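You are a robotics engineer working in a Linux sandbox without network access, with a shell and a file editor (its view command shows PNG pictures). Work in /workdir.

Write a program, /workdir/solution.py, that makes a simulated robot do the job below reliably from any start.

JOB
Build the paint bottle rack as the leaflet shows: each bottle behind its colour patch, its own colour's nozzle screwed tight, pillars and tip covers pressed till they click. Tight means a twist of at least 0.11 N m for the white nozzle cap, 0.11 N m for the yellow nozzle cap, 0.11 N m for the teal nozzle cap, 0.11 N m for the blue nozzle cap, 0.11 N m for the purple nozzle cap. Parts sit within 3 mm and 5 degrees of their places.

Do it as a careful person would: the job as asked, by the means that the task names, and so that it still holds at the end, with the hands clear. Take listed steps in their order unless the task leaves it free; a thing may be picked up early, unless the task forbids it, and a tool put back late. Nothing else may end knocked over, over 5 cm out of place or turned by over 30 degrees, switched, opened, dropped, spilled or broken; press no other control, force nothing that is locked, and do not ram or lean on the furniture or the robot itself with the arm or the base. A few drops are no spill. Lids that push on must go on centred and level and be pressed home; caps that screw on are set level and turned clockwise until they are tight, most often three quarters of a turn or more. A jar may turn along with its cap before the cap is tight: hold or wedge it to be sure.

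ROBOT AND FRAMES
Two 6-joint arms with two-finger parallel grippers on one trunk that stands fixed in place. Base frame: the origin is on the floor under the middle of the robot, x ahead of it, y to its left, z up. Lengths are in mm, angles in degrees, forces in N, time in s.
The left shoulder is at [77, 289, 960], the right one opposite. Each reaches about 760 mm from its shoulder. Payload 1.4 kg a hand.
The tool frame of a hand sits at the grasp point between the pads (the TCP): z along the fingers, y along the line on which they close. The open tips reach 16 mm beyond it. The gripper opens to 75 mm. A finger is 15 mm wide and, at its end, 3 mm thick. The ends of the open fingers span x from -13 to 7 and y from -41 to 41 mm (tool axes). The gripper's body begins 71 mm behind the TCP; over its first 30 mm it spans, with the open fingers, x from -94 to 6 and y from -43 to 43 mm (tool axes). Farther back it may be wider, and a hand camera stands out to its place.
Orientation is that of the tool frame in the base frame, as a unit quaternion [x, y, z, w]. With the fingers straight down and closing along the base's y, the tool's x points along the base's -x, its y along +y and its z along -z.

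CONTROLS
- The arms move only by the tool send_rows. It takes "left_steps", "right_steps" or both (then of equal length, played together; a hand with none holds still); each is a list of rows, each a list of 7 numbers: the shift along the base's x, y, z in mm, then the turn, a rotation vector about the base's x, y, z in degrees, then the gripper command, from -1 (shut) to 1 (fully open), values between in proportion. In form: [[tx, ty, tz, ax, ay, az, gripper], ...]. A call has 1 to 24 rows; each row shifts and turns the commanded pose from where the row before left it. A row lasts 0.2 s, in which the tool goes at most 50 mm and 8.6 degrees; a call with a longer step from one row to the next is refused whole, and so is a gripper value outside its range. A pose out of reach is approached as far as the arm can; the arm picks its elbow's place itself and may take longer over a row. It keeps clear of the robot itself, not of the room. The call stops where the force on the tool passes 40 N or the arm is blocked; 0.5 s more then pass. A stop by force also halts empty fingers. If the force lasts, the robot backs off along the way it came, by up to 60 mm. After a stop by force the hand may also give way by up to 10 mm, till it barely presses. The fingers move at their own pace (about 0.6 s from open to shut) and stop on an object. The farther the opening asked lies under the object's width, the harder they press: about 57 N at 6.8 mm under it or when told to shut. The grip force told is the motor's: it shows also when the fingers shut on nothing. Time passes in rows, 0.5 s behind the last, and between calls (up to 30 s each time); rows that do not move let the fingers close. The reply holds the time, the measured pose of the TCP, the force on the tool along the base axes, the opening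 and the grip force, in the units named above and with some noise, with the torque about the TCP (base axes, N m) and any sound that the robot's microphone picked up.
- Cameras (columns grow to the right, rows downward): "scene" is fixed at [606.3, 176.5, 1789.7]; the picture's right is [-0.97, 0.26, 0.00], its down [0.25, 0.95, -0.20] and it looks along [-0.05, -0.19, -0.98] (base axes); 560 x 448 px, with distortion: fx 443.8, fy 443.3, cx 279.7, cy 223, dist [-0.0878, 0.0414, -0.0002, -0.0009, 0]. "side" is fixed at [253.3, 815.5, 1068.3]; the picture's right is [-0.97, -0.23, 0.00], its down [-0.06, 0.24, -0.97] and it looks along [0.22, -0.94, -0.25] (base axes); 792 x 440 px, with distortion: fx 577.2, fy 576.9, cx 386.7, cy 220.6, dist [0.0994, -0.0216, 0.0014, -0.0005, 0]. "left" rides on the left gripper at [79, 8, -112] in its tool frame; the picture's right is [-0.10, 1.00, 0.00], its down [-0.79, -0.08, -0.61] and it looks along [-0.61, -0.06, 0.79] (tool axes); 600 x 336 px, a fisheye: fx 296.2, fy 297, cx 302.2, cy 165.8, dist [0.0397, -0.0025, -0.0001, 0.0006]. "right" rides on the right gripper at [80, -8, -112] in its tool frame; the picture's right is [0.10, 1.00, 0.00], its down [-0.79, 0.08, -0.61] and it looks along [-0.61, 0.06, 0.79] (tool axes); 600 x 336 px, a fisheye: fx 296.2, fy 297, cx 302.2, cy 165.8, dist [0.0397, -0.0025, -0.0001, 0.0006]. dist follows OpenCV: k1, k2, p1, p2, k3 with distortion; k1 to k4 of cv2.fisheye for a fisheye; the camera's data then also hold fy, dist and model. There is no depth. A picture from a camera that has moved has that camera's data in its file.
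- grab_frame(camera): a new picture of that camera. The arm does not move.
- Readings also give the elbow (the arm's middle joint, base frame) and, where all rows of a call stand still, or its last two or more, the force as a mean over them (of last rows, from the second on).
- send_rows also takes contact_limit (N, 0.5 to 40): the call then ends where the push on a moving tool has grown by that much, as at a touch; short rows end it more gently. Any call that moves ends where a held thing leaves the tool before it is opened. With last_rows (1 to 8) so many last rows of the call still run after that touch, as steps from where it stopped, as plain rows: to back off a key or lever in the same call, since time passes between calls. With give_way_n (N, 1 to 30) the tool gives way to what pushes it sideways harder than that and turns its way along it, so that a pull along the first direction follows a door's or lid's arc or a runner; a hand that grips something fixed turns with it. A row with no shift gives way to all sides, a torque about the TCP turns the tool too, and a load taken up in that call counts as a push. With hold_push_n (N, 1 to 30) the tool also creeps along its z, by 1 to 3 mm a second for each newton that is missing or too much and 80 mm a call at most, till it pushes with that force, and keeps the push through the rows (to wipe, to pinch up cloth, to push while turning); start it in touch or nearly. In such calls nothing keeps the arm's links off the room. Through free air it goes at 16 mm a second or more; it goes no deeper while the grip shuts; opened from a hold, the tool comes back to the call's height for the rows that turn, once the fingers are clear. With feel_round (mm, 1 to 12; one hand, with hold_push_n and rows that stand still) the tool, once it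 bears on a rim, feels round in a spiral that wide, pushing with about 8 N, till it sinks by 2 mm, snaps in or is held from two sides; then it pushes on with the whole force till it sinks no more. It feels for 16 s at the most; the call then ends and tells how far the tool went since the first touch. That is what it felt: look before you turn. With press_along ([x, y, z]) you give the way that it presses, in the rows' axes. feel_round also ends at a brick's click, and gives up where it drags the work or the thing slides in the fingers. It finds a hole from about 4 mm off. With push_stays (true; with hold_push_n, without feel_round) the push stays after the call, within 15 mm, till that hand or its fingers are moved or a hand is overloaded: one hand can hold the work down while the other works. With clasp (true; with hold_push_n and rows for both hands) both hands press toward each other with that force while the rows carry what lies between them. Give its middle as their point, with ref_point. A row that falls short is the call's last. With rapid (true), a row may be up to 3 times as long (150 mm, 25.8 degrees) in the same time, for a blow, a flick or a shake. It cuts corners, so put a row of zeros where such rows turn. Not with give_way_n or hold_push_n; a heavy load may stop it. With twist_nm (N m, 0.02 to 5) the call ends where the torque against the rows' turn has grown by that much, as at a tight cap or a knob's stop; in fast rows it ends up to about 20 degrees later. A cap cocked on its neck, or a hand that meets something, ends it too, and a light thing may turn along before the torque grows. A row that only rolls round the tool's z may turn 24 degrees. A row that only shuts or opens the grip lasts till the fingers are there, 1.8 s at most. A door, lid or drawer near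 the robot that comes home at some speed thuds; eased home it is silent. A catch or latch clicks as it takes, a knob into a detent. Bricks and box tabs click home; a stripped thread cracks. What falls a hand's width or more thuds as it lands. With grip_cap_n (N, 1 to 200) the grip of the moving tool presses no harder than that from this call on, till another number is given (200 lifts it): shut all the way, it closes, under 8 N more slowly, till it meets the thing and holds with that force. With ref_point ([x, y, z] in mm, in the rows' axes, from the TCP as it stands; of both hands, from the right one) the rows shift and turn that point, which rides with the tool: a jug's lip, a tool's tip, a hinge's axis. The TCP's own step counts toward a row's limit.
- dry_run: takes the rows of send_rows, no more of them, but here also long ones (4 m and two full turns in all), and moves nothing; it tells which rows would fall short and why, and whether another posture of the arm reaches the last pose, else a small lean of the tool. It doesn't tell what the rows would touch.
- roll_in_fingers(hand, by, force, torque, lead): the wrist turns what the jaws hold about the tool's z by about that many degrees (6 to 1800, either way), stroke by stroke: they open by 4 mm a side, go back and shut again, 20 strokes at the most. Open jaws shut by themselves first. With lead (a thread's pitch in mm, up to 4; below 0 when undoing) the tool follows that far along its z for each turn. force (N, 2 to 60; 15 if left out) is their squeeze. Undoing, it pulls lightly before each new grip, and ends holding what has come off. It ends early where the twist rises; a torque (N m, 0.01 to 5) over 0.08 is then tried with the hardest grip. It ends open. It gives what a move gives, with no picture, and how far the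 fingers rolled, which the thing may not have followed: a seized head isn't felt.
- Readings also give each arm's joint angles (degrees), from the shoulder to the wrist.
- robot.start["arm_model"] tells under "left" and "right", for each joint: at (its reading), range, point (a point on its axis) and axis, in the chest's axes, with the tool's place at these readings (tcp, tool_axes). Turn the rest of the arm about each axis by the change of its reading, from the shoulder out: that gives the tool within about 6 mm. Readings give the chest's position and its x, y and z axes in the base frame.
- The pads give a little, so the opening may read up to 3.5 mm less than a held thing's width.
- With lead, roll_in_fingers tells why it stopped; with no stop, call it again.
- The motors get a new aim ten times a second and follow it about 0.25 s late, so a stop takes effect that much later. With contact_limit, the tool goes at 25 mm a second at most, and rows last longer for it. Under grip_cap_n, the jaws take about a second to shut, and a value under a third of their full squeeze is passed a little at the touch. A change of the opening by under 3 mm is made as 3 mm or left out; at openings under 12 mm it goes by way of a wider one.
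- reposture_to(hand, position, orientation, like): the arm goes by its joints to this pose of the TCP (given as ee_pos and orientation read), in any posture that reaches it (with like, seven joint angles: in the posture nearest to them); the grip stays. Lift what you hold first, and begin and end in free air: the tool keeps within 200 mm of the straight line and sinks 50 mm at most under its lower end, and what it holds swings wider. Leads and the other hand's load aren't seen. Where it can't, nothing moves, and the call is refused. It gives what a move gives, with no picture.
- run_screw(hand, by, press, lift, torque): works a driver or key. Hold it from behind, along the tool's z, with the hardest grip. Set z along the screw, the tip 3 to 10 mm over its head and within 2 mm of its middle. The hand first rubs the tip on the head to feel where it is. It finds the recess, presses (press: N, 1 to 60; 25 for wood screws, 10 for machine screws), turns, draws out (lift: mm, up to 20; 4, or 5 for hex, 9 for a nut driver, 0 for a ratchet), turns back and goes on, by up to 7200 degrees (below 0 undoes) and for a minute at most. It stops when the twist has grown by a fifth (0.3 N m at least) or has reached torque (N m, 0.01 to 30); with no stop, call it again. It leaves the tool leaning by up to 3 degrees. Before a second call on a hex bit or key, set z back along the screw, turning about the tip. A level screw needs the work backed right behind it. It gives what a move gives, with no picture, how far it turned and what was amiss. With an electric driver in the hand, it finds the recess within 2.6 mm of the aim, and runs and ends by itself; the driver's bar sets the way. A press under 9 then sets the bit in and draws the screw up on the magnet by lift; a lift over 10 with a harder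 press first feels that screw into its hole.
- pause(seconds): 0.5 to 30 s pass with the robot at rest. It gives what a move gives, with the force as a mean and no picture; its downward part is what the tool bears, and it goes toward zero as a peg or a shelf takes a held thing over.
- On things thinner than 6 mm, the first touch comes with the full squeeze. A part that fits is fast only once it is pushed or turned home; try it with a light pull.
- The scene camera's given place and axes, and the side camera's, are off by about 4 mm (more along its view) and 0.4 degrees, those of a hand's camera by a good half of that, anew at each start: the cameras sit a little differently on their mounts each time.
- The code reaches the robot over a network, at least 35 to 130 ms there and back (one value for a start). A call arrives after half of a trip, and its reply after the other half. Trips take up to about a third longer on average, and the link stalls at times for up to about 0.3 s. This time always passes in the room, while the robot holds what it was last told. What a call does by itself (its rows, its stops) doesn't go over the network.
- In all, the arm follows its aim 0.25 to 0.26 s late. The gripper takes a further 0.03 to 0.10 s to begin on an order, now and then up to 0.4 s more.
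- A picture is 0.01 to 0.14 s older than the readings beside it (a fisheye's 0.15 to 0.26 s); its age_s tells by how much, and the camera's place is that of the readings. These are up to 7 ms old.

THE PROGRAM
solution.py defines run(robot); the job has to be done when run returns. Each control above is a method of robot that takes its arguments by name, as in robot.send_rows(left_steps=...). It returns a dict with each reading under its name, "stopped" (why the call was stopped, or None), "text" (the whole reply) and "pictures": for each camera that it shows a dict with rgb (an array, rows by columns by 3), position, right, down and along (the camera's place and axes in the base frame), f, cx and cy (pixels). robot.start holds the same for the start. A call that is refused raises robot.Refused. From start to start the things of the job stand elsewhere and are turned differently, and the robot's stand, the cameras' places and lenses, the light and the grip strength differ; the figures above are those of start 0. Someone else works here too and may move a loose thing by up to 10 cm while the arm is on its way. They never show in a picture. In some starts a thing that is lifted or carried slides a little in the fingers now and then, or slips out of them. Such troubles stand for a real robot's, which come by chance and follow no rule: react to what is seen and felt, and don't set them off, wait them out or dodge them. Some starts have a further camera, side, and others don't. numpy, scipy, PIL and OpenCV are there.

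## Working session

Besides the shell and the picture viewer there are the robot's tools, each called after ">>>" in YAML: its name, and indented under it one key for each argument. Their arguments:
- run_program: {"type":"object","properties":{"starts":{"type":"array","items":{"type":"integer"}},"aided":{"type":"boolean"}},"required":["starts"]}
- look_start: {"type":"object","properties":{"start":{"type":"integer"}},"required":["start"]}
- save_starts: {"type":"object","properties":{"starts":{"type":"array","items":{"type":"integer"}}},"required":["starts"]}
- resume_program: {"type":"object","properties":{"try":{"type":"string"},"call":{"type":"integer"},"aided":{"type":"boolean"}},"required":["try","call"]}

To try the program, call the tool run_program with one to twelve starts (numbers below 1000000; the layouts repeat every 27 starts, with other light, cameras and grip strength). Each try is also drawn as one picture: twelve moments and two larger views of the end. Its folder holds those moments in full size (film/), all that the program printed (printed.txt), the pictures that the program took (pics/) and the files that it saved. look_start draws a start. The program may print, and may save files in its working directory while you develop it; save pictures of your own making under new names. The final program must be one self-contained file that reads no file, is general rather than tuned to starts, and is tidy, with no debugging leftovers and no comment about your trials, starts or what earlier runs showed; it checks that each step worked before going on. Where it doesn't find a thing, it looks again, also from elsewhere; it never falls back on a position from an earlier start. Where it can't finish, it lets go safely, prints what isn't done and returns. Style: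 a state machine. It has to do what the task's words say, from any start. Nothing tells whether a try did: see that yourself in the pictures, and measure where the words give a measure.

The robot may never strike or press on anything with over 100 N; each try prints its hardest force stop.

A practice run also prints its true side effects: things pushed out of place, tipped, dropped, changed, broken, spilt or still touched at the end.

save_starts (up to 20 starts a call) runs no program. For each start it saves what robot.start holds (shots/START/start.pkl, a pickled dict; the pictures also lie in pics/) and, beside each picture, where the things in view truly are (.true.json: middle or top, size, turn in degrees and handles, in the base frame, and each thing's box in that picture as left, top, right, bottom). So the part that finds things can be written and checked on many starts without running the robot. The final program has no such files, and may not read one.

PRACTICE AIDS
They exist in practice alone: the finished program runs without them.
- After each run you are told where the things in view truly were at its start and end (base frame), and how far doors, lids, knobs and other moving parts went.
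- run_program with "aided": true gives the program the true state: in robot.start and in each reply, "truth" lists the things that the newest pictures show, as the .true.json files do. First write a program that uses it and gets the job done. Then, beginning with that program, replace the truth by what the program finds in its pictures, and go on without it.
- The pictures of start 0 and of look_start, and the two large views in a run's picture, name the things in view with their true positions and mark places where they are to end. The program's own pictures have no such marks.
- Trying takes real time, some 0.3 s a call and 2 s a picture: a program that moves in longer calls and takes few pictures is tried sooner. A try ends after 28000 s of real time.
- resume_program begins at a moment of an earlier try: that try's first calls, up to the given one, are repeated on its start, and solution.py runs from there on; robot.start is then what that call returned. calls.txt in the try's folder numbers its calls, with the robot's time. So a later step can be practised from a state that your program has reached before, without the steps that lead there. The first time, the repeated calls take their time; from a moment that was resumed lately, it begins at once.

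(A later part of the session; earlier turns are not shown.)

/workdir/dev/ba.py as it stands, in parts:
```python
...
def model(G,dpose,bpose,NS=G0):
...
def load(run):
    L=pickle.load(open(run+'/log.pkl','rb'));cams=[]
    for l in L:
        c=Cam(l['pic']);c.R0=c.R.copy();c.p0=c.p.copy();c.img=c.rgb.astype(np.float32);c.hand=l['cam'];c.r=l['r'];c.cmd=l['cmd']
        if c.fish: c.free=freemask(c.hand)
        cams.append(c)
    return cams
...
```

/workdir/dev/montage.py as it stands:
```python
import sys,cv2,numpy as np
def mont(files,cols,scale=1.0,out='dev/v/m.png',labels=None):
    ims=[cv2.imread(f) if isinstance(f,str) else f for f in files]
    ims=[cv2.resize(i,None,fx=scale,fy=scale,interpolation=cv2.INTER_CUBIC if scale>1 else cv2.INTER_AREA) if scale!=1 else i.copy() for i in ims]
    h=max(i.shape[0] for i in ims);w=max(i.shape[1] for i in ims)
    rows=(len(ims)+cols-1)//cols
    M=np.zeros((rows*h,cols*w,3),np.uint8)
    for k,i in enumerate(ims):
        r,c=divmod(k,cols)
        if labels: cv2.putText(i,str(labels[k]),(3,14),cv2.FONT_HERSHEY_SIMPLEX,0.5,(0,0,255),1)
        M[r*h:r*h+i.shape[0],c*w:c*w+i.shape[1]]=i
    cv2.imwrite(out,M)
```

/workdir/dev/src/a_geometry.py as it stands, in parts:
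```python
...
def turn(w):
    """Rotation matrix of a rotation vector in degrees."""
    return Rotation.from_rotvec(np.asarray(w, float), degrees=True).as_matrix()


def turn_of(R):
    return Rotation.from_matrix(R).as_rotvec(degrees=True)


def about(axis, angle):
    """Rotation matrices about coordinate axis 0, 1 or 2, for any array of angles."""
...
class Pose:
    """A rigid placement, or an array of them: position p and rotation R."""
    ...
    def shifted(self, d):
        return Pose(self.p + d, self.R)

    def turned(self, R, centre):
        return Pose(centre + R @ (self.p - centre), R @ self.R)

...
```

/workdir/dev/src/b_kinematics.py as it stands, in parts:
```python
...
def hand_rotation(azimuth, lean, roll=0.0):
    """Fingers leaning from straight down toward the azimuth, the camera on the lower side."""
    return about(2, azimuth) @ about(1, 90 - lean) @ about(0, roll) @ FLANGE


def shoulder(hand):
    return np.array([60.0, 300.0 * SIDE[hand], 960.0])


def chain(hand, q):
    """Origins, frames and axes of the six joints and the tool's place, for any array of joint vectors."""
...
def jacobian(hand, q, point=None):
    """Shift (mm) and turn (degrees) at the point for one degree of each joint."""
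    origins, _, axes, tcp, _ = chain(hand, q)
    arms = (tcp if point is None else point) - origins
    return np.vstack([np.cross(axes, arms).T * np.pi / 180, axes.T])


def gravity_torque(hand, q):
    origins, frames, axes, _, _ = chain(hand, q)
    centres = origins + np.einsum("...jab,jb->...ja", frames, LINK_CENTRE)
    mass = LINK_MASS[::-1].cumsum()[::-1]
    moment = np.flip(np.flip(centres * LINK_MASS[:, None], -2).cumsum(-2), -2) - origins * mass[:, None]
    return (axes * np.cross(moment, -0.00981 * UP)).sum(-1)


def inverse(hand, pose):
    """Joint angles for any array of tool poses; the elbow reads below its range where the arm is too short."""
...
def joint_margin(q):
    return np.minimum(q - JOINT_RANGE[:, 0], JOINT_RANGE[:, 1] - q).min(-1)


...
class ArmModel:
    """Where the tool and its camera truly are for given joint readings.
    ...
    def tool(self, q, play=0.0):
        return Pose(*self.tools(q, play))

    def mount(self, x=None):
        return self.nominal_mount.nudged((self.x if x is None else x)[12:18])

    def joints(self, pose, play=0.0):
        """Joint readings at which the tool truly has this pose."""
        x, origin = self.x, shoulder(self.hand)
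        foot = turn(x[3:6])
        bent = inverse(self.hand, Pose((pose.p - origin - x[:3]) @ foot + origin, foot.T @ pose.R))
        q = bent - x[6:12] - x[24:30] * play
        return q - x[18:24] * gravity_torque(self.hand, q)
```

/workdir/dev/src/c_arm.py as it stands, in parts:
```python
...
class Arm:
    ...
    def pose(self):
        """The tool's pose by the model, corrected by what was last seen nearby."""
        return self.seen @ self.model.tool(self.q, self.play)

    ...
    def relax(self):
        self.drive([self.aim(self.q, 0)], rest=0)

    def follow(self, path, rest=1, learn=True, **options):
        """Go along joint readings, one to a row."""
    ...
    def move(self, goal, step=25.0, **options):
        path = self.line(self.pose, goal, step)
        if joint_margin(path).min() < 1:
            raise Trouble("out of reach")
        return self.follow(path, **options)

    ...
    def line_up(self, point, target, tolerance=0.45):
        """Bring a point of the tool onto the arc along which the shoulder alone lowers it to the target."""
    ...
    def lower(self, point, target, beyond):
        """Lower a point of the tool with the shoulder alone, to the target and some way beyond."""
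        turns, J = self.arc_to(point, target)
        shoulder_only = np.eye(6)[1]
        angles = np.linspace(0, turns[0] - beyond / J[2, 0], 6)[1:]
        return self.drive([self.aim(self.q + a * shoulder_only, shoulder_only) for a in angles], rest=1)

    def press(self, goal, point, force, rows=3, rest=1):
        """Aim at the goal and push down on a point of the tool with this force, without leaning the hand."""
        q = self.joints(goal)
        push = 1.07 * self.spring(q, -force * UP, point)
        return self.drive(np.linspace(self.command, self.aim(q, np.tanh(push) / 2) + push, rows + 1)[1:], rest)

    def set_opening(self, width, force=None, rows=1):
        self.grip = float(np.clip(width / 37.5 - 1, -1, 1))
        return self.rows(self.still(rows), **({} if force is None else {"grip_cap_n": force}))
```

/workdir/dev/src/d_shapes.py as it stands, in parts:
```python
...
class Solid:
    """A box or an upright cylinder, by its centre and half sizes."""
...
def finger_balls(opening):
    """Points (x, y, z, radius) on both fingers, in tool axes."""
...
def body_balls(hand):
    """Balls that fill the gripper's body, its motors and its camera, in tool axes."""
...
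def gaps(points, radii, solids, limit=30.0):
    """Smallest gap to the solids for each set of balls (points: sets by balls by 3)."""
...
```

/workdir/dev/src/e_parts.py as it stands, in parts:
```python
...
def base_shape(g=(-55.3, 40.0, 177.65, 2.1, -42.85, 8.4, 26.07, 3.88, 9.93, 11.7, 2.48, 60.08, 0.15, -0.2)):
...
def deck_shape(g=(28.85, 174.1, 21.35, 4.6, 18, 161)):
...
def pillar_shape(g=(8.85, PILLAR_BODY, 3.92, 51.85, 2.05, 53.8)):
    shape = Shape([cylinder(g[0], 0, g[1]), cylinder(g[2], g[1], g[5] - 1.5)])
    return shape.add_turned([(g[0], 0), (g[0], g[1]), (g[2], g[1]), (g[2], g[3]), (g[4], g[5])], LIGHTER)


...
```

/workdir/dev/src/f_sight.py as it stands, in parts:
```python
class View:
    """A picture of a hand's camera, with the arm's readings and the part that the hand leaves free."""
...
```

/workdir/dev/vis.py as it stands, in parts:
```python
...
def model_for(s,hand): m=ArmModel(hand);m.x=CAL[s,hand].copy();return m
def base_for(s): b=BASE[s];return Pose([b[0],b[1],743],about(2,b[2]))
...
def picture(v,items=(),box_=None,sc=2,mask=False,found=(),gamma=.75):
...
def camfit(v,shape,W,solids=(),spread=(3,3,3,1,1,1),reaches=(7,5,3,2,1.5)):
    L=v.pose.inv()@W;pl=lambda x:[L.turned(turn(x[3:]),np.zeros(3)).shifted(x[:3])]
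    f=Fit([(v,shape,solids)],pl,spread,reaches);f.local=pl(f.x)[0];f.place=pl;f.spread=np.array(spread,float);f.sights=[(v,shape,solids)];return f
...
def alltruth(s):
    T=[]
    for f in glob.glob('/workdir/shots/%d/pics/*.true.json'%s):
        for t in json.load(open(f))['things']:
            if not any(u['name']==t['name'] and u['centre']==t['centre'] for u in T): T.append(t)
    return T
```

```bash
cd /workdir; cat > dev/exp.py <<'EOF'
import pickle,glob,time,numpy as np
for f in sorted(glob.glob('/workdir/dev/src/[a-f]_*.py')): exec(compile(open(f).read(),f,'exec'))
np.set_printoptions(precision=2,suppress=True,linewidth=200)
CAL,BASE=pickle.load(open('/workdir/dev/calib.pkl','rb'))
exec(open('/workdir/dev/vis.py').read())
def arms(robot,s):
    A={h:Arm(robot,h) for h in SIDE}
    for h in A: A[h].model.x=CAL[s,h];A[h].grip=float(np.clip(A[h].opening/37.5-1,-1,1)) if robot.start[h+'_finger_force']<3 else -1.
    b=BASE[s]
    return A,Pose([b[0],b[1],743],about(2,b[2]))
def jmove(a,goal,rest=1):
    q=a.joints(goal);assert joint_margin(q)>0,q
    n=int(abs(q-a.q).max()/5)+1
    return a.follow([a.q+(q-a.q)*(i+1)/n for i in range(n)],rest)
def err(a,goal): return goal.to(a.pose)
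def truth(a,name,near=None):
    L=[t for t in a.reply.get('truth',[]) if t['name']==name]
    if not L: return None
    return min(L,key=lambda t:np.linalg.norm(np.array(t['centre'])-(a.pose.p if near is None else near)))
def ts(a,name,near=None):
    t=truth(a,name,near)
    return t and '%s y%d t%d %s'%(np.array(t['centre']).astype(int),t['yaw'],t['tilt'],np.array(t['foot_top_z']).astype(int))
def show(a,tag,goal=None,name=None,dq=False):
    r=a.reply;h=a.hand
    print(tag,'' if goal is None else err(a,goal).round(1),(a.q-a.command).round(1) if dq else '','F',np.array(r.get(h+'_mean force',r[h+'_wrist_force'])).round(1),'M',r[h+'_moment'] if dq else '','w',a.opening,r[h+'_finger_force'],ts(a,name) if name else '',r['time_s'],extra(r) or '',flush=True)
def extra(r): return [l for l in r['text'].splitlines() if not l.startswith(('left','right','chest','time_s','stops so'))]
NV=[0]
def look(a):
    v=View(a.robot.grab_frame(camera=a.hand)['pictures'][a.hand],a.model,a.play,a.opening+(1 if a.grip<-.9 else 0))
    raw=v.pose;v.correction=raw.inv()@a.seen@raw;v.items=[];v.found=[];return v
def save(v,tag):
    NV[0]+=1;cv2.imwrite('v%02d_%s.png'%(NV[0],tag),picture(v,v.items,found=v.found));pickle.dump({k:x for k,x in v.__dict__.items() if k not in('model','items','found','room')},open('v%02d.pkl'%NV[0],'wb'))
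def see_base(a,v,B,sol,shape=base_shape()):
    f=camfit(v,shape,B,sol);v.items.append((shape,f.local));v.found+=f.found
    if f.count>30:
        v.correction=v.correction@v.pose.inv()@B@f.local.inv();a.seen=v.pose@(a.model.tool(v.q,v.play)@a.model.mount()).inv()
    return f
def see_held(a,v,shape,H,spread=(2,.3,2,.4,3,.4)):
    M=a.model.mount().inv();piv=np.array([0,0,4.]);pl=lambda x:H.turned(turn(x[3:]),piv).shifted(x[:3])
    f=Fit([(v,shape,[])],lambda x:[M@pl(x)],spread);f.H=pl(f.x);v.items.append((shape,M@f.H));v.found+=f.found;return f
def tsolids(T,B,skip=None):
    S=[box(-55.3,40.1,-177.5,177.5,-23,0).at(B)]
    for t in T:
        c=np.array(t['centre']);
        if skip is not None and np.linalg.norm(c-skip)<12: continue
        s=np.array(t['size']);S.append(Solid(Pose(c,about(2,t['yaw'])@about(1,t['tilt'])),s/2))
    return S
def hgap(a,poses,w,S):
    b=np.vstack([finger_balls(w),body_balls(a.hand)])
    P=np.array([p(b[:,:3]) for p in poses])
    return np.minimum(gaps(P,b[:,3],S),(P[...,2]-b[:,3]).min(1)-720).round()
EOF
cat > solution.py <<'EOF'
exec(open('/workdir/dev/exp.py').read())
def run(robot):
  A,B=arms(robot,0);a=A['left'];ps=pillar_shape()
  for foot,st,az,lean in(([470,59,720.],[18,161,0],0,45),([499,143,720.],[-18,161,0],5,45)):
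    N='rack pillar';foot=np.array(foot);a.seen=Pose()
    S=tsolids(a.reply['truth'],B,foot+[0,0,27])
    R=hand_rotation(-5,lean)
    g=Pose(foot+[0,0,28]-R@[0,0,4],R)
    print('gap',hgap(a,[g.shifted([0,0,h]) for h in (0,20,40,60,100)],40,S))
    jmove(a,g.shifted([0,0,150]))
    a.set_opening(40)
    a.move(g.shifted([0,0,50]),rest=2);v=look(a);see_base(a,v,B,S[1:])
    f=Fit([(v,ps,[])],lambda x:[v.pose.inv()@Pose(foot+[x[0],x[1],.4])],[4,4]);print('pillar',f.x,f.support);foot=foot+[*f.x,.4];g=g.shifted([*f.x,0])
    a.move(g,step=8);show(a,'at',g,N)
    a.set_opening(0);show(a,'shut',g,N)
    H=a.pose.inv()@Pose(foot);print('H',H.p);H.p[1]=0
    a.move(g.shifted([0,0,90]))
    stud=B(st);top=stud+[0,0,11.5]
    def at(p): 
        R=hand_rotation(az,lean);return Pose(p-R@H.p,R)
    a.move(at(stud+[0,0,70]));a.move(at(stud+[0,0,20]),step=8,rest=2);H0=H
    def see(tag):
        v=look(a);f=see_held(a,v,ps,H0);b=see_base(a,v,B,S[1:]+[s.at(a.pose@f.H) for s in ps.solids]);save(v,tag)
        print('   see',tag,f.x,'%.2f %.2f'%(f.support,b.support),b.x,'foot',a.pose(f.H.p)-stud,'axis',np.degrees((a.pose.R@f.H.R)[:2,2]));return f.H
    def rel(tag,dq=False): show(a,tag+' foot %s'%(a.pose(H.p)-stud).round(1),None,N,dq)
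    for off in ([0,0],[-1.5,0],[1.5,0],[0,1.5],[0,-1.5],[-3,0],[0,0]) if az==0 else ([0,0],):
        H=see('hover');t0=a.reply['time_s']
        ok=a.line_up(H.p,top+[*off,0]);rel('lined %s %s %.1f'%(off,ok,a.reply['time_s']-t0))
        H=see('lined');a.line_up(H.p,top+[*off,0])
        a.lower(H.p,top+[*off,0],6);rel('  low',True);see('low')
        a.move(a.pose.shifted([0,0,20-(a.pose(H.p)-stud)[2]]),step=8,rest=2);rel('  up')
    H=see('hover');a.line_up(H.p,top);a.lower(H.p,top,6);rel('  low')
    for F in (3,6,9,12,15,18,21,24,27):
        stop=a.press(a.pose.shifted(stud-a.pose(H.p)) if F==3 else goal,H.p,F,rest=2)
        if F==3: goal=at(stud)
        rel('F %d'%F,True)
        if stop or extra(a.reply): break
    a.relax();rel('relax');see('in')
    a.set_opening(32);a.move(a.pose.shifted([-20,0,50]));show(a,'away',None,N);a.move(a.pose.shifted([0,0,100]))
EOF
```

```text
(no output)
```

>>> run_program:
  starts: [0]
  aided: true

```text
start 0: the program crashed; ended at 16 s after 10 calls; force stops 0; side effects: br pillar1 is still touched; picture: runs/014_start0/film.png
truly, at the start (base frame, mm): rack deck middle [399.0, -4.0, 738.0], turned -87.0 degrees; white square bottle middle [388.0, 232.0, 774.0], turned -173.0 degrees; yellow square bottle middle [498.0, 247.0, 774.0], turned -83.0 degrees; teal square bottle middle [382.0, 304.0, 774.0], turned -69.0 degrees; blue square bottle middle [617.0, 241.0, 774.0], turned -90.0 degrees; purple square bottle middle [456.0, 319.0, 774.0], turned -175.0 degrees; rack pillar middle [499.0, 143.0, 747.0], turned -108.0 degrees; rack pillar middle [470.0, 59.0, 747.0], turned -108.0 degrees; rack pillar middle [483.0, -65.0, 729.0], turned 173.0 degrees; rack pillar middle [480.0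, -162.0, 729.0], turned -154.0 degrees; white nozzle cap middle [371.0, -273.0, 735.0], turned -102.0 degrees; white tip cover middle [638.0, -320.0, 729.0], turned -123.0 degrees; yellow nozzle cap middle [777.0, -221.0, 735.0], turned -168.0 degrees; yellow tip cover middle [648.0, -258.0, 729.0], turned -108.0 degrees; teal nozzle cap middle [695.0, -210.0, 735.0], turned 81.0 degrees; teal tip cover middle [467.0, -232.0, 729.0], turned -112.0 degrees
truly, at the end (base frame, mm): rack deck middle [399.0, -4.0, 738.0], turned -87.0 degrees; white square bottle middle [388.0, 232.0, 774.0], turned -173.0 degrees; yellow square bottle middle [498.0, 247.0, 774.0], turned -83.0 degrees; teal square bottle middle [382.0, 304.0, 774.0], turned -69.0 degrees; blue square bottle middle [617.0, 241.0, 774.0], turned -90.0 degrees; purple square bottle middle [456.0, 319.0, 774.0], turned -175.0 degrees; rack pillar middle [499.0, 143.0, 747.0], turned -108.0 degrees; rack pillar middle [606.0, 182.0, 790.0], turned -103.0 degrees; rack pillar middle [483.0, -65.0, 729.0], turned 173.0 degrees; rack pillar middle [480.0, -162.0, 729.0], turned -154.0 degrees; white nozzle cap middle [371.0, -273.0, 735.0], turned -102.0 degrees; white tip cover middle [638.0, -320.0, 729.0], turned -123.0 degrees; yellow nozzle cap middle [777.0, -221.0, 735.0], turned -168.0 degrees; yellow tip cover middle [648.0, -258.0, 729.0], turned -108.0 degrees; teal nozzle cap middle [695.0, -210.0, 735.0], turned 81.0 degrees; teal tip cover middle [467.0, -232.0, 729.0], turned -112.0 degrees
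gap [15. 30. 30. 30. 30.]
pillar [-1.06  0.9 ] 0.8928571428571429
at [-0.6  0.5 -0.5  0.1  0.3 -0. ]  F [ 1.4 -0.7  3.6] M  w 39.9 0.1 [470  59 747] y-108 t0 [720 774] 8.4 
shut [-0.2  0.5 -0.4 -0.   0.1  0. ]  F [0.5 0.2 3.2] M  w 16.8 57.0 [470  60 747] y-108 t0 [720 774] 9.4 
H [18.99 -0.48 23.51]
Traceback (most recent call last):
  File "solution.py", line 27, in run
    H=see('hover');t0=a.reply['time_s']
  File "solution.py", line 23, in see
    v=look(a);f=see_held(a,v,ps,H0);b=see_base(a,v,B,S[1:]+[s.at(a.pose@f.H) for s in ps.solids]);save(v,tag)
                                                                                                  ~~~~^^^^^^^
  File "<string>", line 32, in save
_pickle.PicklingError: Can't pickle <class '<run_path>.Pose'>: import of module '<run_path>' failed
```

```bash
cd /workdir; cut -c1-210 runs/014_start0/printed.txt
```

```text
gap [15. 30. 30. 30. 30.]
pillar [-1.06  0.9 ] 0.8928571428571429
at [-0.6  0.5 -0.5  0.1  0.3 -0. ]  F [ 1.4 -0.7  3.6] M  w 39.9 0.1 [470  59 747] y-108 t0 [720 774] 8.4 
shut [-0.2  0.5 -0.4 -0.   0.1  0. ]  F [0.5 0.2 3.2] M  w 16.8 57.0 [470  60 747] y-108 t0 [720 774] 9.4 
H [18.99 -0.48 23.51]
Traceback (most recent call last):
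  File "solution.py", line 27, in run
    H=see('hover');t0=a.reply['time_s']
  File "solution.py", line 23, in see
    v=look(a);f=see_held(a,v,ps,H0);b=see_base(a,v,B,S[1:]+[s.at(a.pose@f.H) for s in ps.solids]);save(v,tag)
                                                                                                  ~~~~^^^^^^^
  File "<string>", line 32, in save
_pickle.PicklingError: Can't pickle <class '<run_path>.Pose'>: import of module '<run_path>' failed
```

```bash
cd /workdir; python3 - <<'EOF'
s=open('dev/exp.py').read()
s=s.replace("pickle.dump({k:x for k,x in v.__dict__.items() if k not in('model','items','found','room')}","pickle.dump({k:((x.p,x.R) if k=='correction' else x) for k,x in v.__dict__.items() if k not in('model','items','found','room')}")
s=s.replace("def arms(robot,s):","def arms(robot,s):\n    sys.stdout=open('log.txt','w',1)")
open('dev/exp.py','w').write(s)
EOF
```

```text
(no output)
```

>>> run_program:
  starts: [0]
  aided: true

```text
start 0: the program ran to its end; ended at 160 s after 157 calls; force stops 0; side effects: none; picture: runs/015_start0/film.png
truly, at the start (base frame, mm): rack deck middle [399.0, -4.0, 738.0], turned -87.0 degrees; white square bottle middle [388.0, 232.0, 774.0], turned -173.0 degrees; yellow square bottle middle [498.0, 247.0, 774.0], turned -83.0 degrees; teal square bottle middle [382.0, 304.0, 774.0], turned -69.0 degrees; blue square bottle middle [617.0, 241.0, 774.0], turned -90.0 degrees; purple square bottle middle [456.0, 319.0, 774.0], turned -175.0 degrees; rack pillar middle [499.0, 143.0, 747.0], turned -108.0 degrees; rack pillar middle [470.0, 59.0, 747.0], turned -108.0 degrees; rack pillar middle [483.0, -65.0, 729.0], turned 173.0 degrees; rack pillar middle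 [480.0, -162.0, 729.0], turned -154.0 degrees; white nozzle cap middle [371.0, -273.0, 735.0], turned -102.0 degrees; white tip cover middle [638.0, -320.0, 729.0], turned -123.0 degrees; yellow nozzle cap middle [777.0, -221.0, 735.0], turned -168.0 degrees; yellow tip cover middle [648.0, -258.0, 729.0], turned -108.0 degrees; teal nozzle cap middle [695.0, -210.0, 735.0], turned 81.0 degrees; teal tip cover middle [467.0, -232.0, 729.0], turned -112.0 degrees
truly, at the end (base frame, mm): rack deck middle [399.0, -4.0, 738.0], turned -87.0 degrees; white square bottle middle [388.0, 232.0, 774.0], turned -173.0 degrees; yellow square bottle middle [498.0, 247.0, 774.0], turned -83.0 degrees; teal square bottle middle [382.0, 304.0, 774.0], turned -69.0 degrees; blue square bottle middle [617.0, 241.0, 774.0], turned -90.0 degrees; purple square bottle middle [456.0, 319.0, 774.0], turned -175.0 degrees; rack pillar middle [572.0, 181.0, 769.0], turned -97.0 degrees; rack pillar middle [608.0, 181.0, 769.0], turned -102.0 degrees; rack pillar middle [483.0, -65.0, 729.0], turned 173.0 degrees; rack pillar middle [480.0, -162.0, 729.0], turned -154.0 degrees; white nozzle cap middle [371.0, -273.0, 735.0], turned -102.0 degrees; white tip cover middle [638.0, -320.0, 729.0], turned -123.0 degrees; yellow nozzle cap middle [777.0, -221.0, 735.0], turned -168.0 degrees; yellow tip cover middle [648.0, -258.0, 729.0], turned -108.0 degrees; teal nozzle cap middle [695.0, -210.0, 735.0], turned 81.0 degrees; teal tip cover middle [467.0, -232.0, 729.0], turned -112.0 degrees
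```

```bash
cd /workdir; cut -c1-200 runs/015_start0/log.txt
```

```text
gap [15. 30. 30. 30. 30.]
pillar [-0.96  0.78] 0.9047619047619048
at [-0.1  0.5  0.1  0.1  0.2  0.1]  F [ 1.9 -1.   3.7] M  w 39.9 0.1 [470  59 747] y-108 t0 [720 774] 8.4 
shut [-0.3  0.2  0.2 -0.1  0.   0. ]  F [0.4 0.4 3.2] M  w 16.8 57.0 [470  60 747] y-108 t0 [720 774] 9.4 
H [19.43 -0.17 23.82]
   see hover [ 1.01  0.44  0.48 -0.09  0.86  0.09] 1.00 0.92 [ 0.18 -1.42  0.42  0.06 -0.22  0.09] foot [-1.99  1.42 21.14] axis [ 0.63 -0.08]
lined [0, 0] True 6.9 foot [ 3.9 -1.2 20.7]   F [-1.3  0.6  0.4] M  w 16.8 57.3 [612 181 789] y-103 t2 [761 816] 22.6 
   see lined [ 1.04  0.43  0.5  -0.07  0.12  0.06] 0.96 0.93 [-0.32  1.49 -0.12  0.12  0.08 -0.03] foot [ 4.39 -1.04 19.53] axis [-1.58  0.61]
  low foot [0.2 0.8 9. ]  [-0.1 -1.3  0.1 -0.2  0.  -0. ] F [-1.5  0.3  2.5] M [-0.02, 0.0, 0.0] w 16.8 57.3 [608 182 779] y-103 t1 [752 806] 26.4 
   see low [ 1.03  0.45  0.45 -0.07  0.34  0.06] 0.98 0.95 [ 0.51 -1.49  0.03 -0.07  0.15  0.05] foot [ 0.09 -0.2  10.29] axis [-0.05  0.33]
  up foot [-2.2  0.5 14.1]   F [-0.1  0.  -4. ] M  w 16.8 57.4 [605 182 781] y-103 t0 [754 808] 27.9 
   see hover [ 1.1   0.45  0.39 -0.06  0.27  0.06] 0.98 0.97 [ 0.14  2.19  0.07 -0.04  0.06  0.06] foot [-2.85  0.38 11.9 ] axis [0.56 0.21]
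lined [-1.5, 0] True 5.0 foot [-0.3 -0.5 14.2]   F [ 2.7 -1.  -4.1] M  w 16.8 56.8 [608 182 784] y-102 t1 [757 811] 32.9 
   see lined [ 1.04  0.43  0.45 -0.06  0.33  0.05] 0.91 0.96 [-0.43  0.1  -0.55  0.07  0.07  0.09] foot [ 0.4  -0.38 14.24] axis [-0.05  0.41]
  low foot [-2.1 -0.   9.5]  [-0.  -1.4  0.3 -0.2 -0.   0.1] F [-4.6  1.1  2.2] M [0.01, 0.05, -0.02] w 16.8 56.4 [606 182 781] y-103 t0 [754 808] 40.6 
   see low [ 1.08  0.44  0.42 -0.09  0.45  0.08] 1.00 0.96 [ 0.51 -1.97  0.13  0.07 -0.05 -0.12] foot [-2.09 -0.44 11.61] axis [0.55 0.3 ]
  up foot [-5.5  0.3 14.1]   F [ 0.4  0.1 -4.2] M  w 16.8 57.1 [602 183 781] y-103 t1 [754 808] 42.1 
   see hover [ 0.98  0.44  0.52 -0.09  0.45  0.08] 1.00 0.96 [-0.56  2.14 -0.05 -0.13  0.06  0.09] foot [-5.79  0.84 11.69] axis [1.57 0.11]
lined [1.5, 0] True 6.9 foot [ 4.  -0.8 16.4]   F [ 0.9  0.2 -0.1] M  w 16.8 57.2 [612 182 788] y-102 t1 [761 815] 49.0 
   see lined [ 1.04  0.43  0.43 -0.06  0.47  0.06] 0.98 0.91 [-0.02 -1.81  0.3   0.11 -0.21 -0.04] foot [ 3.86 -0.41 18.55] axis [-1.03  0.32]
  low foot [ 2.1 -0.4 11.4]  [-0.  -1.5  0.2 -0.1 -0.   0.1] F [-3.2  1.   2.7] M [-0.02, 0.14, -0.01] w 16.8 57.3 [610 182 781] y-102 t1 [754 808] 54.8 
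   see low [ 1.39  0.47  0.21 -0.03 -1.16  0.03] 1.00 0.95 [-0.23 -0.73  0.29 -0.07 -0.17 -0.13] foot [ 2.27  0.31 12.01] axis [-2.08  0.16]
  up foot [ 1.4  0.4 14.9]   F [-0.4  0.7 -3.4] M  w 16.8 56.6 [610 182 782] y-102 t0 [755 809] 56.1 
   see hover [ 1.02  0.43  0.46 -0.07  0.61  0.06] 0.92 0.96 [-0.07  2.02 -1.03  0.05  0.26  0.15] foot [ 2.15 -0.14 12.9 ] axis [0.22 0.13]
lined [0, 1.5] True 6.9 foot [ 1.7  1.3 15.3]   F [ 4.  -0.8 -4.1] M  w 16.8 57.1 [609 183 784] y-102 t0 [757 812] 63.0 
   see lined [ 0.98  0.42  0.5  -0.    1.46 -0.01] 0.92 0.93 [ 0.1   0.64  0.36 -0.14  0.07  0.05] foot [ 0.75  1.09 14.38] axis [ 1.26 -0.07]
  low foot [-0.4  0.9  8.8]  [-0.  -1.2  0.2 -0.1 -0.2  0.1] F [-2.2  0.7  2.9] M [-0.02, 0.15, -0.03] w 16.8 57.1 [609 183 781] y-102 t0 [754 808] 66.8 
   see low [ 1.04  0.45  0.45 -0.06  0.76  0.05] 0.94 0.96 [-0.46 -2.43 -0.37  0.17 -0.08 -0.06] foot [ 0.67  1.43 11.6 ] axis [ 0.72 -0.21]
  up foot [ 0.4  2.  13.4]   F [-0.4  0.2 -4.1] M  w 16.8 57.4 [608 183 781] y-102 t0 [754 808] 68.3 
   see hover [ 1.1   0.45  0.4  -0.04  0.59  0.04] 0.94 0.96 [ 0.7   1.66 -0.07  0.   -0.03 -0.  ] foot [ 0.46  1.6  11.65] axis [ 0.62 -0.3 ]
lined [0, -1.5] True 6.9 foot [ 1.3 -2.2 15.3]   F [ 3.3 -1.  -4.5] M  w 16.8 56.9 [609 180 784] y-102 t0 [757 811] 75.2 
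   see lined [ 0.98  0.43  0.48 -0.08  0.76  0.07] 0.94 0.96 [-1.03  0.44 -0.09 -0.03  0.13  0.07] foot [ 1.41 -1.54 14.84] axis [0.58 0.38]
  low foot [-0.5 -1.   8.6]  [-0.  -1.2  0.2 -0.2 -0.   0. ] F [-3.4  1.2  2.6] M [-0.04, 0.01, -0.04] w 16.8 56.3 [608 181 780] y-102 t1 [753 807] 77.1 
   see low [ 1.08  0.44  0.44 -0.1   0.54  0.09] 1.00 0.98 [ 0.32 -2.32  0.33  0.06 -0.11 -0.1 ] foot [-0.45 -1.09 11.06] axis [0.78 0.13]
  up foot [-1.3 -0.7 13.5]   F [ 0.   0.2 -4.2] M  w 16.8 56.8 [607 181 781] y-102 t1 [753 808] 78.6 
   see hover [ 1.09  0.43  0.39 -0.1   0.57  0.1 ] 1.00 0.97 [ 0.05  2.48 -0.5   0.02  0.18  0.1 ] foot [-1.18 -1.16 10.97] axis [1.1  0.15]
lined [-3, 0] True 6.9 foot [-2.1 -0.7 14.2]   F [ 1.3 -0.2 -0.3] M  w 16.8 57.3 [606 181 785] y-102 t1 [758 813] 85.5 
   see lined [ 0.98  0.41  0.49 -0.1   0.87  0.1 ] 1.00 0.93 [ 0.94 -2.    0.86 -0.01 -0.48 -0.22] foot [-2.68 -0.38 16.33] axis [ 1.5  -0.22]
  low foot [-2.4 -0.4 10.9]  [-0.  -1.5  0.2 -0.1 -0.1 -0. ] F [-3.1  0.4  3. ] M [0.0, 0.11, -0.01] w 16.8 57.4 [607 181 781] y-102 t1 [754 808] 89.4 
   see low [ 1.09  0.43  0.41 -0.1   0.6   0.1 ] 1.00 0.95 [-0.6  -0.83 -0.44  0.02  0.2   0.07] foot [-1.89 -0.42 11.71] axis [ 1.24 -0.15]
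  up foot [-1.4 -0.2 14.3]   F [-0.2 -0.1 -4.3] M  w 16.8 57.3 [606 181 781] y-102 t1 [754 808] 90.9 
   see hover [ 1.04  0.42  0.45 -0.11  0.85  0.11] 1.00 0.98 [ 0.14  2.46 -0.22 -0.08  0.22  0.07] foot [-1.76 -0.73 11.59] axis [ 1.57 -0.09]
lined [0, 0] True 5.0 foot [ 1.8 -0.4 14.8]   F [ 3.4 -0.7  0.1] M  w 16.8 56.9 [610 181 786] y-102 t0 [759 813] 95.9 
   see lined [ 0.83  0.42  0.66 -0.08  1.21  0.07] 1.00 0.97 [-0.07 -1.45  0.1   0.12 -0.1   0.02] foot [ 2.09 -0.29 16.59] axis [ 0.87 -0.12]
  low foot [-0.1  0.5  9.7]  [-0.1 -1.4  0.2 -0.1 -0.2 -0. ] F [-0.7  0.3  4.2] M [0.01, 0.1, 0.01] w 16.8 57.3 [608 182 780] y-102 t1 [752 807] 97.8 
   see low [ 1.06  0.43  0.47 -0.07  0.52  0.06] 1.00 0.98 [ 0.42 -0.71  0.09 -0.01  0.   -0.09] foot [-0.11  0.05 10.33] axis [ 0.82 -0.28]
  up foot [ 0.  -0.3 15.6]   F [ 2.4 -0.5 -4.1] M  w 16.8 57.0 [608 182 783] y-102 t1 [755 810] 99.3 
   see hover [ 1.15  0.46  0.34 -0.06  0.45  0.05] 0.94 0.98 [-0.55  2.21 -0.19 -0.09  0.09  0.1 ] foot [-0.21  0.14 13.22] axis [ 0.76 -0.15]
  low foot [-0.4 -0.4  9.1]   F [-2.7  1.1  2.4] M  w 16.8 56.8 [608 181 781] y-102 t1 [754 808] 106.0 
F 3 foot [-1.5 -0.5 -0.8]  [-0.  -1.6 -1.1 -2.6  0.1  0.1] F [0.4 0.4 3.3] M [-0.02, -0.05, 0.03] w 16.8 56.8 [608 181 772] y-102 t1 [745 799] 107.6 
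F 6 foot [-2.  -0.9 -4. ]  [-0.  -2.4 -2.3 -5.3  0.4  0.2] F [ 2.9 -0.8  7.2] M [0.01, 0.15, 0.02] w 16.8 57.2 [608 181 770] y-102 t1 [743 797] 109.2 
F 9 foot [-3.  -1.1 -5.7]  [-0.  -3.5 -3.  -8.3  0.6  0.2] F [ 3.2 -0.6 10. ] M [0.02, 0.14, -0.05] w 16.8 56.4 [608 181 770] y-102 t0 [743 797] 110.8 
F 12 foot [-4.2 -0.3 -7.5]  [ -0.1  -4.7  -3.4 -11.6   0.7   0.3] F [ 3.3 -1.7 12.8] M [0.05, 0.13, 0.0] w 16.8 57.2 [608 181 770] y-102 t0 [743 797] 112.3 
F 15 foot [ -5.   -0.9 -10.1]  [ -0.   -5.7  -4.  -14.9   1.    0.4] F [ 3.3 -0.7 13.8] M [0.07, 0.03, 0.03] w 16.8 56.8 [608 181 769] y-102 t0 [742 796] 113.9 ['heard: snap']
relax foot [-0.3 -0.7 -2.6]   F [-1.4 -0.8  3.1] M  w 16.8 57.1 [608 181 769] y-102 t0 [742 796] 115.2 
   see in [ 1.14  0.46  0.36 -0.04  0.4   0.03] 0.91 0.96 [ 0.06 -1.47 -1.    0.31 -0.1  -0.2 ] foot [ 1.18 -0.64 -0.52] axis [ 0.02 -0.02]
away   F [ 5.3 -0.9 -2.1] M  w 31.7 0.1 [608 181 769] y-102 t0 [742 796] 117.7 
gap [15. 29. 30. 30. 30.]
pillar [-0.18  0.81] 0.9529411764705882
at [-1.9 -0.3 -0.2  0.   0.2 -0.1]  F [-0.6  0.   3.2] M  w 39.6 0.1 [499 143 747] y-108 t0 [720 774] 126.0 
shut [-1.7 -0.3 -0.4  0.1  0.2 -0.1]  F [-0.9  0.3  3.8] M  w 16.8 56.8 [499 143 747] y-108 t0 [720 774] 127.0 
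H [17.98  0.36 24.46]
   see hover [ 1.26  0.4   0.25 -0.21  0.57  0.19] 0.88 0.97 [ 0.33 -0.3  -0.58  0.23  0.18  0.15] foot [-0.21 -1.8  21.31] axis [ 0.16 -0.1 ]
lined [0, 0] True 5.0 foot [ 3.8 -1.6 20.4]   F [-0.2  0.4 -0.3] M  w 16.8 57.2 [575 181 789] y-97 t1 [761 816] 137.5 
   see lined [ 1.28  0.41  0.34 -0.21  0.05  0.18] 0.85 0.93 [-1.    0.95 -0.58  0.06 -0.07  0.06] foot [ 4.59 -0.31 19.59] axis [-1.36 -0.38]
  low foot [ 0.  -0.3  9.4]  [-0.  -1.5  0.2 -0.2 -0.1  0.1] F [-2.1  1.8  2.6] M [0.02, 0.06, -0.02] w 16.8 57.4 [571 182 780] y-97 t1 [753 807] 141.4 
   see low [ 1.47  0.39  0.04 -0.17  0.12  0.14] 1.00 0.95 [-0.24 -0.99  0.   -0.02 -0.26 -0.07] foot [-0.25  0.49 10.47] axis [-0.05 -0.55]
  up foot [-2.7  1.  14.3]   F [-0.   0.2 -4.5] M  w 16.8 57.0 [569 182 782] y-97 t1 [755 810] 142.9 
   see hover [ 1.37  0.34  0.09 -0.08  0.85  0.06] 1.00 0.96 [-0.24  1.33 -0.02 -0.05 -0.05  0.04] foot [-3.49  1.21 12.98] axis [ 1.63 -0.73]
  low foot [-1.4 -0.2  8.8]   F [-1.9 -0.1  3.4] M  w 16.8 56.8 [571 181 780] y-97 t1 [753 807] 146.8 
F 3 foot [-2.3 -0.4  0.8]  [ 0.  -1.9 -0.6 -2.8  0.3  0.2] F [0.6 0.4 3.7] M [0.04, -0.03, 0.07] w 16.8 57.5 [571 181 773] y-97 t1 [746 800] 148.4 
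F 6 foot [-1.7 -0.7 -3. ]  [ 0.2 -2.4 -1.9 -5.6  1.1  0.2] F [ 2.6 -1.5  7.4] M [0.03, 0.11, -0.02] w 16.8 57.4 [572 181 770] y-97 t1 [743 797] 149.9 
F 9 foot [-3.2 -0.9 -5.1]  [ 0.2 -3.4 -2.7 -8.4  1.5  0.4] F [ 3.2 -0.8  9.9] M [0.03, 0.15, -0.01] w 16.8 56.9 [572 181 770] y-97 t0 [743 797] 151.5 
F 12 foot [-4.6 -0.9 -7. ]  [  0.2  -4.4  -3.4 -11.1   1.8   0.4] F [ 3.1 -0.9 12.3] M [0.01, 0.15, 0.02] w 16.8 56.2 [571 181 770] y-97 t0 [743 797] 153.1 
F 15 foot [ -6.3  -1.3 -10.1]  [  0.2  -5.3  -3.8 -14.3   1.9   0.7] F [ 2.7 -0.8 13.8] M [-0.06, 0.04, -0.05] w 16.8 56.6 [572 181 769] y-97 t0 [742 796] 154.6 ['heard: snap']
relax foot [-0.3  0.7 -2.7]   F [-3.9  0.2  3.3] M  w 16.8 56.8 [572 181 769] y-97 t0 [742 796] 155.8 
   see in [ 1.42  0.38  0.31 -0.08 -0.48  0.05] 0.89 0.97 [ 0.19 -1.76 -0.35  0.23  0.32 -0.11] foot [ 1.23 -0.31 -0.71] axis [-0.7  -0.03]
away   F [ 5.6 -0.9 -1.7] M  w 31.7 0.1 [572 181 769] y-97 t0 [742 796] 158.3 
```

```bash
cd /workdir; cat dev/a8.py | head -50; python3 - <<'EOF'
import pickle
L=pickle.load(open('runs/007_start0/log.pkl','rb'));print(L[5].keys(),L[5]['cmd'],L[5]['cam'],[k for k in L[5]['r']])
EOF
```

```text
import pickle,numpy as np
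exec(open('src/a_geometry.py').read());exec(open('src/b_kinematics.py').read())
np.set_printoptions(precision=2,suppress=True,linewidth=170)
G,D=pickle.load(open('ba.pkl','rb'));out={}
for s in D:
  for hand in('left','right'):
    M=ArmModel(hand)
    cs=[c for c in D[s][2] if c['hand']==hand and c['n']>110 and c['med']<.2 and np.sqrt(np.diag(c['C']))[:3].max()<.8]
    Q=np.array([read_joints(c['r'],hand) for c in cs])
    Pc=np.array([c['p0']+c['x'][:3] for c in cs]);Rc=np.array([turn(c['x'][3:])@c['R0'] for c in cs])
    Wt=np.array([np.linalg.cholesky(np.linalg.inv(c['C']+np.diag([.4]*3+[.08]*3)**2)).T for c in cs])
    def res(x,raw=False):
        p,R=M.tools(Q,0,x);m=M.mount(x);pc=p+R@m.p;w=turn_of(Rc@(R@m.R).transpose(0,2,1))
        if raw: return np.c_[Pc-Rc@m.R.T@m.p-p,w]
        return np.r_[np.einsum('nij,nj->ni',Wt,np.c_[Pc-pc,w]).ravel(),(x-M.PRIOR)/M.SPREAD]
    r=least_squares(res,M.x,loss='soft_l1');E=res(r.x,True);M.x=r.x
    print(s,hand,np.median(abs(E),0),np.percentile(abs(E),90,0));print(r.x.reshape(5,6)[:4]);out[s,hand]=r.x
    T=M.tool(Q[3]);print(abs(M.joints(T)-Q[3]).max())
pickle.dump((out,{s:D[s][1] for s in D}),open('calib.pkl','wb'))
dict_keys(['hand', 'cam', 'pic', 'r', 'cmd']) (array([434.19483927,  10.84755849, 853.64820409]), array([[-0.75356654, -0.19800794,  0.62684155],
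       [-0.0815656 ,  0.97435232,  0.20972507],
       [-0.65229175,  0.10691309, -0.75038994]])) left ['stopped', 'time_s', 'left_ee_pos', 'left_orientation', 'left_wrist_force', 'left_mean force', 'left_moment', 'left_grip_width', 'left_finger_force', 'left_joint angles', 'left_elbow', 'right_ee_pos', 'right_orientation', 'right_wrist_force', 'right_mean force', 'right_moment', 'right_grip_width', 'right_finger_force', 'right_joint angles', 'right_elbow', "left joints allow a turn about the tool's z of", 'chest position', 'chest axes', 'truth']
```

```bash
cd /workdir; cat > dev/b8.py <<'EOF'
exec(open('dev/exp.py').read())
import os
bs,ds=base_shape(),deck_shape()
if not os.path.exists('dev/obs.pkl'):
  O={}
  for s in (0,3,4):
    T=alltruth(s);SOL=tsolids(T,base_for(s))[1:];B=base_for(s);t=[t for t in T if t['name']=='rack deck'][0];D=Pose(np.r_[t['centre'][:2],734.4],about(2,t['yaw']+90));O[s]=[]
    for l in pickle.load(open('runs/007_start%d/log.pkl'%s,'rb')):
        h=l['cam']
        if h not in SIDE: continue
        v=View(l['pic'],model_for(s,h),0,75);r=l['r'];J=jacobian(h,v.q);J[:3]*=180/np.pi/1000
        st=J.T@np.r_[r.get(h+'_mean force',r[h+'_wrist_force']),r[h+'_moment']]/STIFFNESS
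        st2=v.q-inverse(h,Pose(*l['cmd']));ok=abs(st-st2).max()<.7
        for k,(sh,W) in enumerate(((bs,B),(ds,D))):
            f=camfit(v,sh,W,[x for x in SOL if x.half[0]<100 or k==0])
            if f.count>60 and f.support>.65: O[s].append((h,v.q,st2 if ok else st,ok,k,f.local.p,f.local.R,f.information))
    O[s]=(O[s],(B.p,B.R),(D.p,D.R))
  pickle.dump(O,open('dev/obs.pkl','wb'))
O=pickle.load(open('dev/obs.pkl','rb'))
def tools(h,q,st,x,mode):
    tg=gravity_torque(h,q);tau=tg+STIFFNESS*st
    if mode=='A': bent=q+x[6:12]+x[18:24]*tg+x[24:30]*np.tanh(st/.2)
    else: bent=q+x[6:12]+x[18:24]*tau+x[24:30]*np.tanh(tau/mode)
    p,R=chain(h,bent)[3:];foot=turn(x[3:6]);o=shoulder(h);return Pose((p-o)@foot.T+o+x[:3],foot@R)
SP=ArmModel.SPREAD.copy();SP[18:24]=[.1,.05,.05,.3,.3,.3];SP[24:]=.1
for s in O:
  obs,B,D=O[s];B=Pose(*B);D=Pose(*D);print(s,len(obs),np.mean([o[3] for o in obs]))
  G={h:[np.array([o[i] for o in obs if o[0]==h]) for i in (1,2,4,5,6,7)] for h in SIDE}
  for mode in ('A',.01,.05,.15):
    def res(y,raw=False):
        out=[];Dd=Pose(D.p+[y[60],y[61],y[63]],about(2,y[62])@D.R)
        for i,h in enumerate(SIDE):
            x=y[30*i:30*i+30];q,st,k,p,R,I=G[h];C=tools(h,q,st,x,mode)@ArmModel(h).mount(x)
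            W=Pose(np.where(k[:,None],Dd.p,B.p),np.where(k[:,None,None],Dd.R,B.R));L=C.inv()@W
            dR=L.R@R.transpose(0,2,1);e=np.c_[L.p-np.einsum('nij,nj->ni',dR,p),turn_of(dR)]
            Wt=np.linalg.cholesky(np.linalg.inv(np.linalg.inv(I)+np.diag([.3]*3+[.06]*3)**2)).transpose(0,2,1)
            out+=[np.einsum('nij,nj->ni',Wt,e).ravel()]+([] if raw else [(x-ArmModel.PRIOR)/SP])
        return np.concatenate(out+([] if raw else [y[60:]/[5,5,2,.5]]))
    r=least_squares(res,np.r_[CAL[s,'left'],CAL[s,'right'],0,0,0,0],loss='soft_l1',max_nfev=12);e=res(r.x,True)
    print(' ',mode,round(r.cost),np.median(abs(e)).round(2),'L',r.x[18:30],'R',r.x[48:60],r.x[60:])
EOF
time python3 dev/b8.py
```

```text
0 143 0.013986013986013986
  A 546 0.79 L [ 0.    0.07  0.04  0.26  0.78 -0.    0.13  0.01 -0.06 -0.05  0.05  0.04] R [ 0.    0.04  0.03  0.37  0.72  0.    0.06 -0.   -0.04  0.02  0.05  0.03] [ 0.06 -0.04 -0.01 -0.53]
  0.01 615 0.89 L [ 0.13  0.04 -0.09  0.05  0.33  0.24  0.01  0.05  0.07 -0.03  0.05  0.01] R [-0.08  0.02 -0.04  0.09  0.2   0.08  0.06  0.06  0.06  0.01  0.08  0.03] [-0.09  0.01 -0.02 -0.63]
  0.05 613 0.89 L [ 0.14  0.04 -0.09  0.06  0.31  0.2   0.01  0.05  0.07 -0.03  0.05  0.02] R [-0.09  0.02 -0.04  0.08  0.08  0.09  0.07  0.06  0.06  0.01  0.12  0.03] [-0.1   0.02 -0.02 -0.62]
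  0.15 610 0.89 L [ 0.11  0.04 -0.09  0.06  0.25  0.07  0.03  0.05  0.07 -0.03  0.08  0.07] R [-0.11  0.02 -0.04  0.08 -0.1   0.07  0.08  0.06  0.06  0.01  0.2   0.04] [-0.12  0.03 -0.02 -0.61]
3 133 0.045112781954887216
  A 482 0.78 L [ 0.    0.07  0.05  0.33  0.59 -0.    0.13  0.04 -0.06 -0.    0.01  0.02] R [ 0.    0.03 -0.01  0.45  0.85  0.    0.14  0.03 -0.1   0.02  0.03  0.01] [-0.06 -0.2  -0.03 -0.44]
  0.01 560 0.89 L [-0.    0.05 -0.03  0.03  0.03 -0.37  0.07  0.06  0.04  0.02  0.08  0.1 ] R [ 0.11  0.03 -0.06  0.06  0.29 -0.2   0.04  0.06  0.04  0.04  0.03  0.04] [-0.02 -0.18 -0.03 -0.28]
  0.05 561 0.88 L [-0.02  0.05 -0.03  0.03  0.01 -0.33  0.08  0.06  0.04  0.02  0.09  0.09] R [ 0.09  0.03 -0.06  0.06  0.26 -0.15  0.05  0.06  0.04  0.04  0.03  0.02] [-0.02 -0.17 -0.04 -0.27]
  0.15 585 0.89 L [-0.04  0.04 -0.03  0.05 -0.03 -0.14  0.11  0.06  0.07  0.04  0.11  0.04] R [-0.    0.02 -0.07  0.08  0.39 -0.09  0.1   0.08  0.06  0.05  0.04  0.01] [-0.14 -0.25 -0.03 -0.43]
4 124 0.016129032258064516
  A 372 0.74 L [-0.    0.05  0.05  0.37  0.59  0.    0.07  0.04 -0.06  0.04  0.02 -0.01] R [ 0.    0.06  0.06  0.37  0.71 -0.    0.14  0.04 -0.07 -0.03  0.04 -0.  ] [-0.15  0.28 -0.08 -0.39]
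  0.01 423 0.73 L [ 0.06  0.03 -0.03  0.08  0.26 -0.3   0.04 -0.04  0.04 -0.04  0.01  0.02] R [ 0.12  0.05 -0.08  0.08  0.21 -0.43  0.06  0.06  0.04 -0.05  0.01  0.06] [-0.17  0.24 -0.06 -0.64]
  0.05 424 0.73 L [ 0.05  0.03 -0.03  0.09  0.18 -0.29  0.04 -0.04  0.04 -0.05  0.02  0.02] R [ 0.08  0.05 -0.08  0.08  0.23 -0.47  0.08  0.06  0.04 -0.05  0.    0.07] [-0.18  0.23 -0.06 -0.63]
  0.15 425 0.75 L [ 0.02  0.03 -0.03  0.1   0.14 -0.29  0.06 -0.04  0.04 -0.06  0.04  0.02] R [ 0.01  0.05 -0.08  0.08  0.25 -0.37  0.12  0.06  0.04 -0.04 -0.01  0.07] [-0.19  0.23 -0.06 -0.63]
real	0m29.419s
user	0m36.798s
sys	0m0.343s
```

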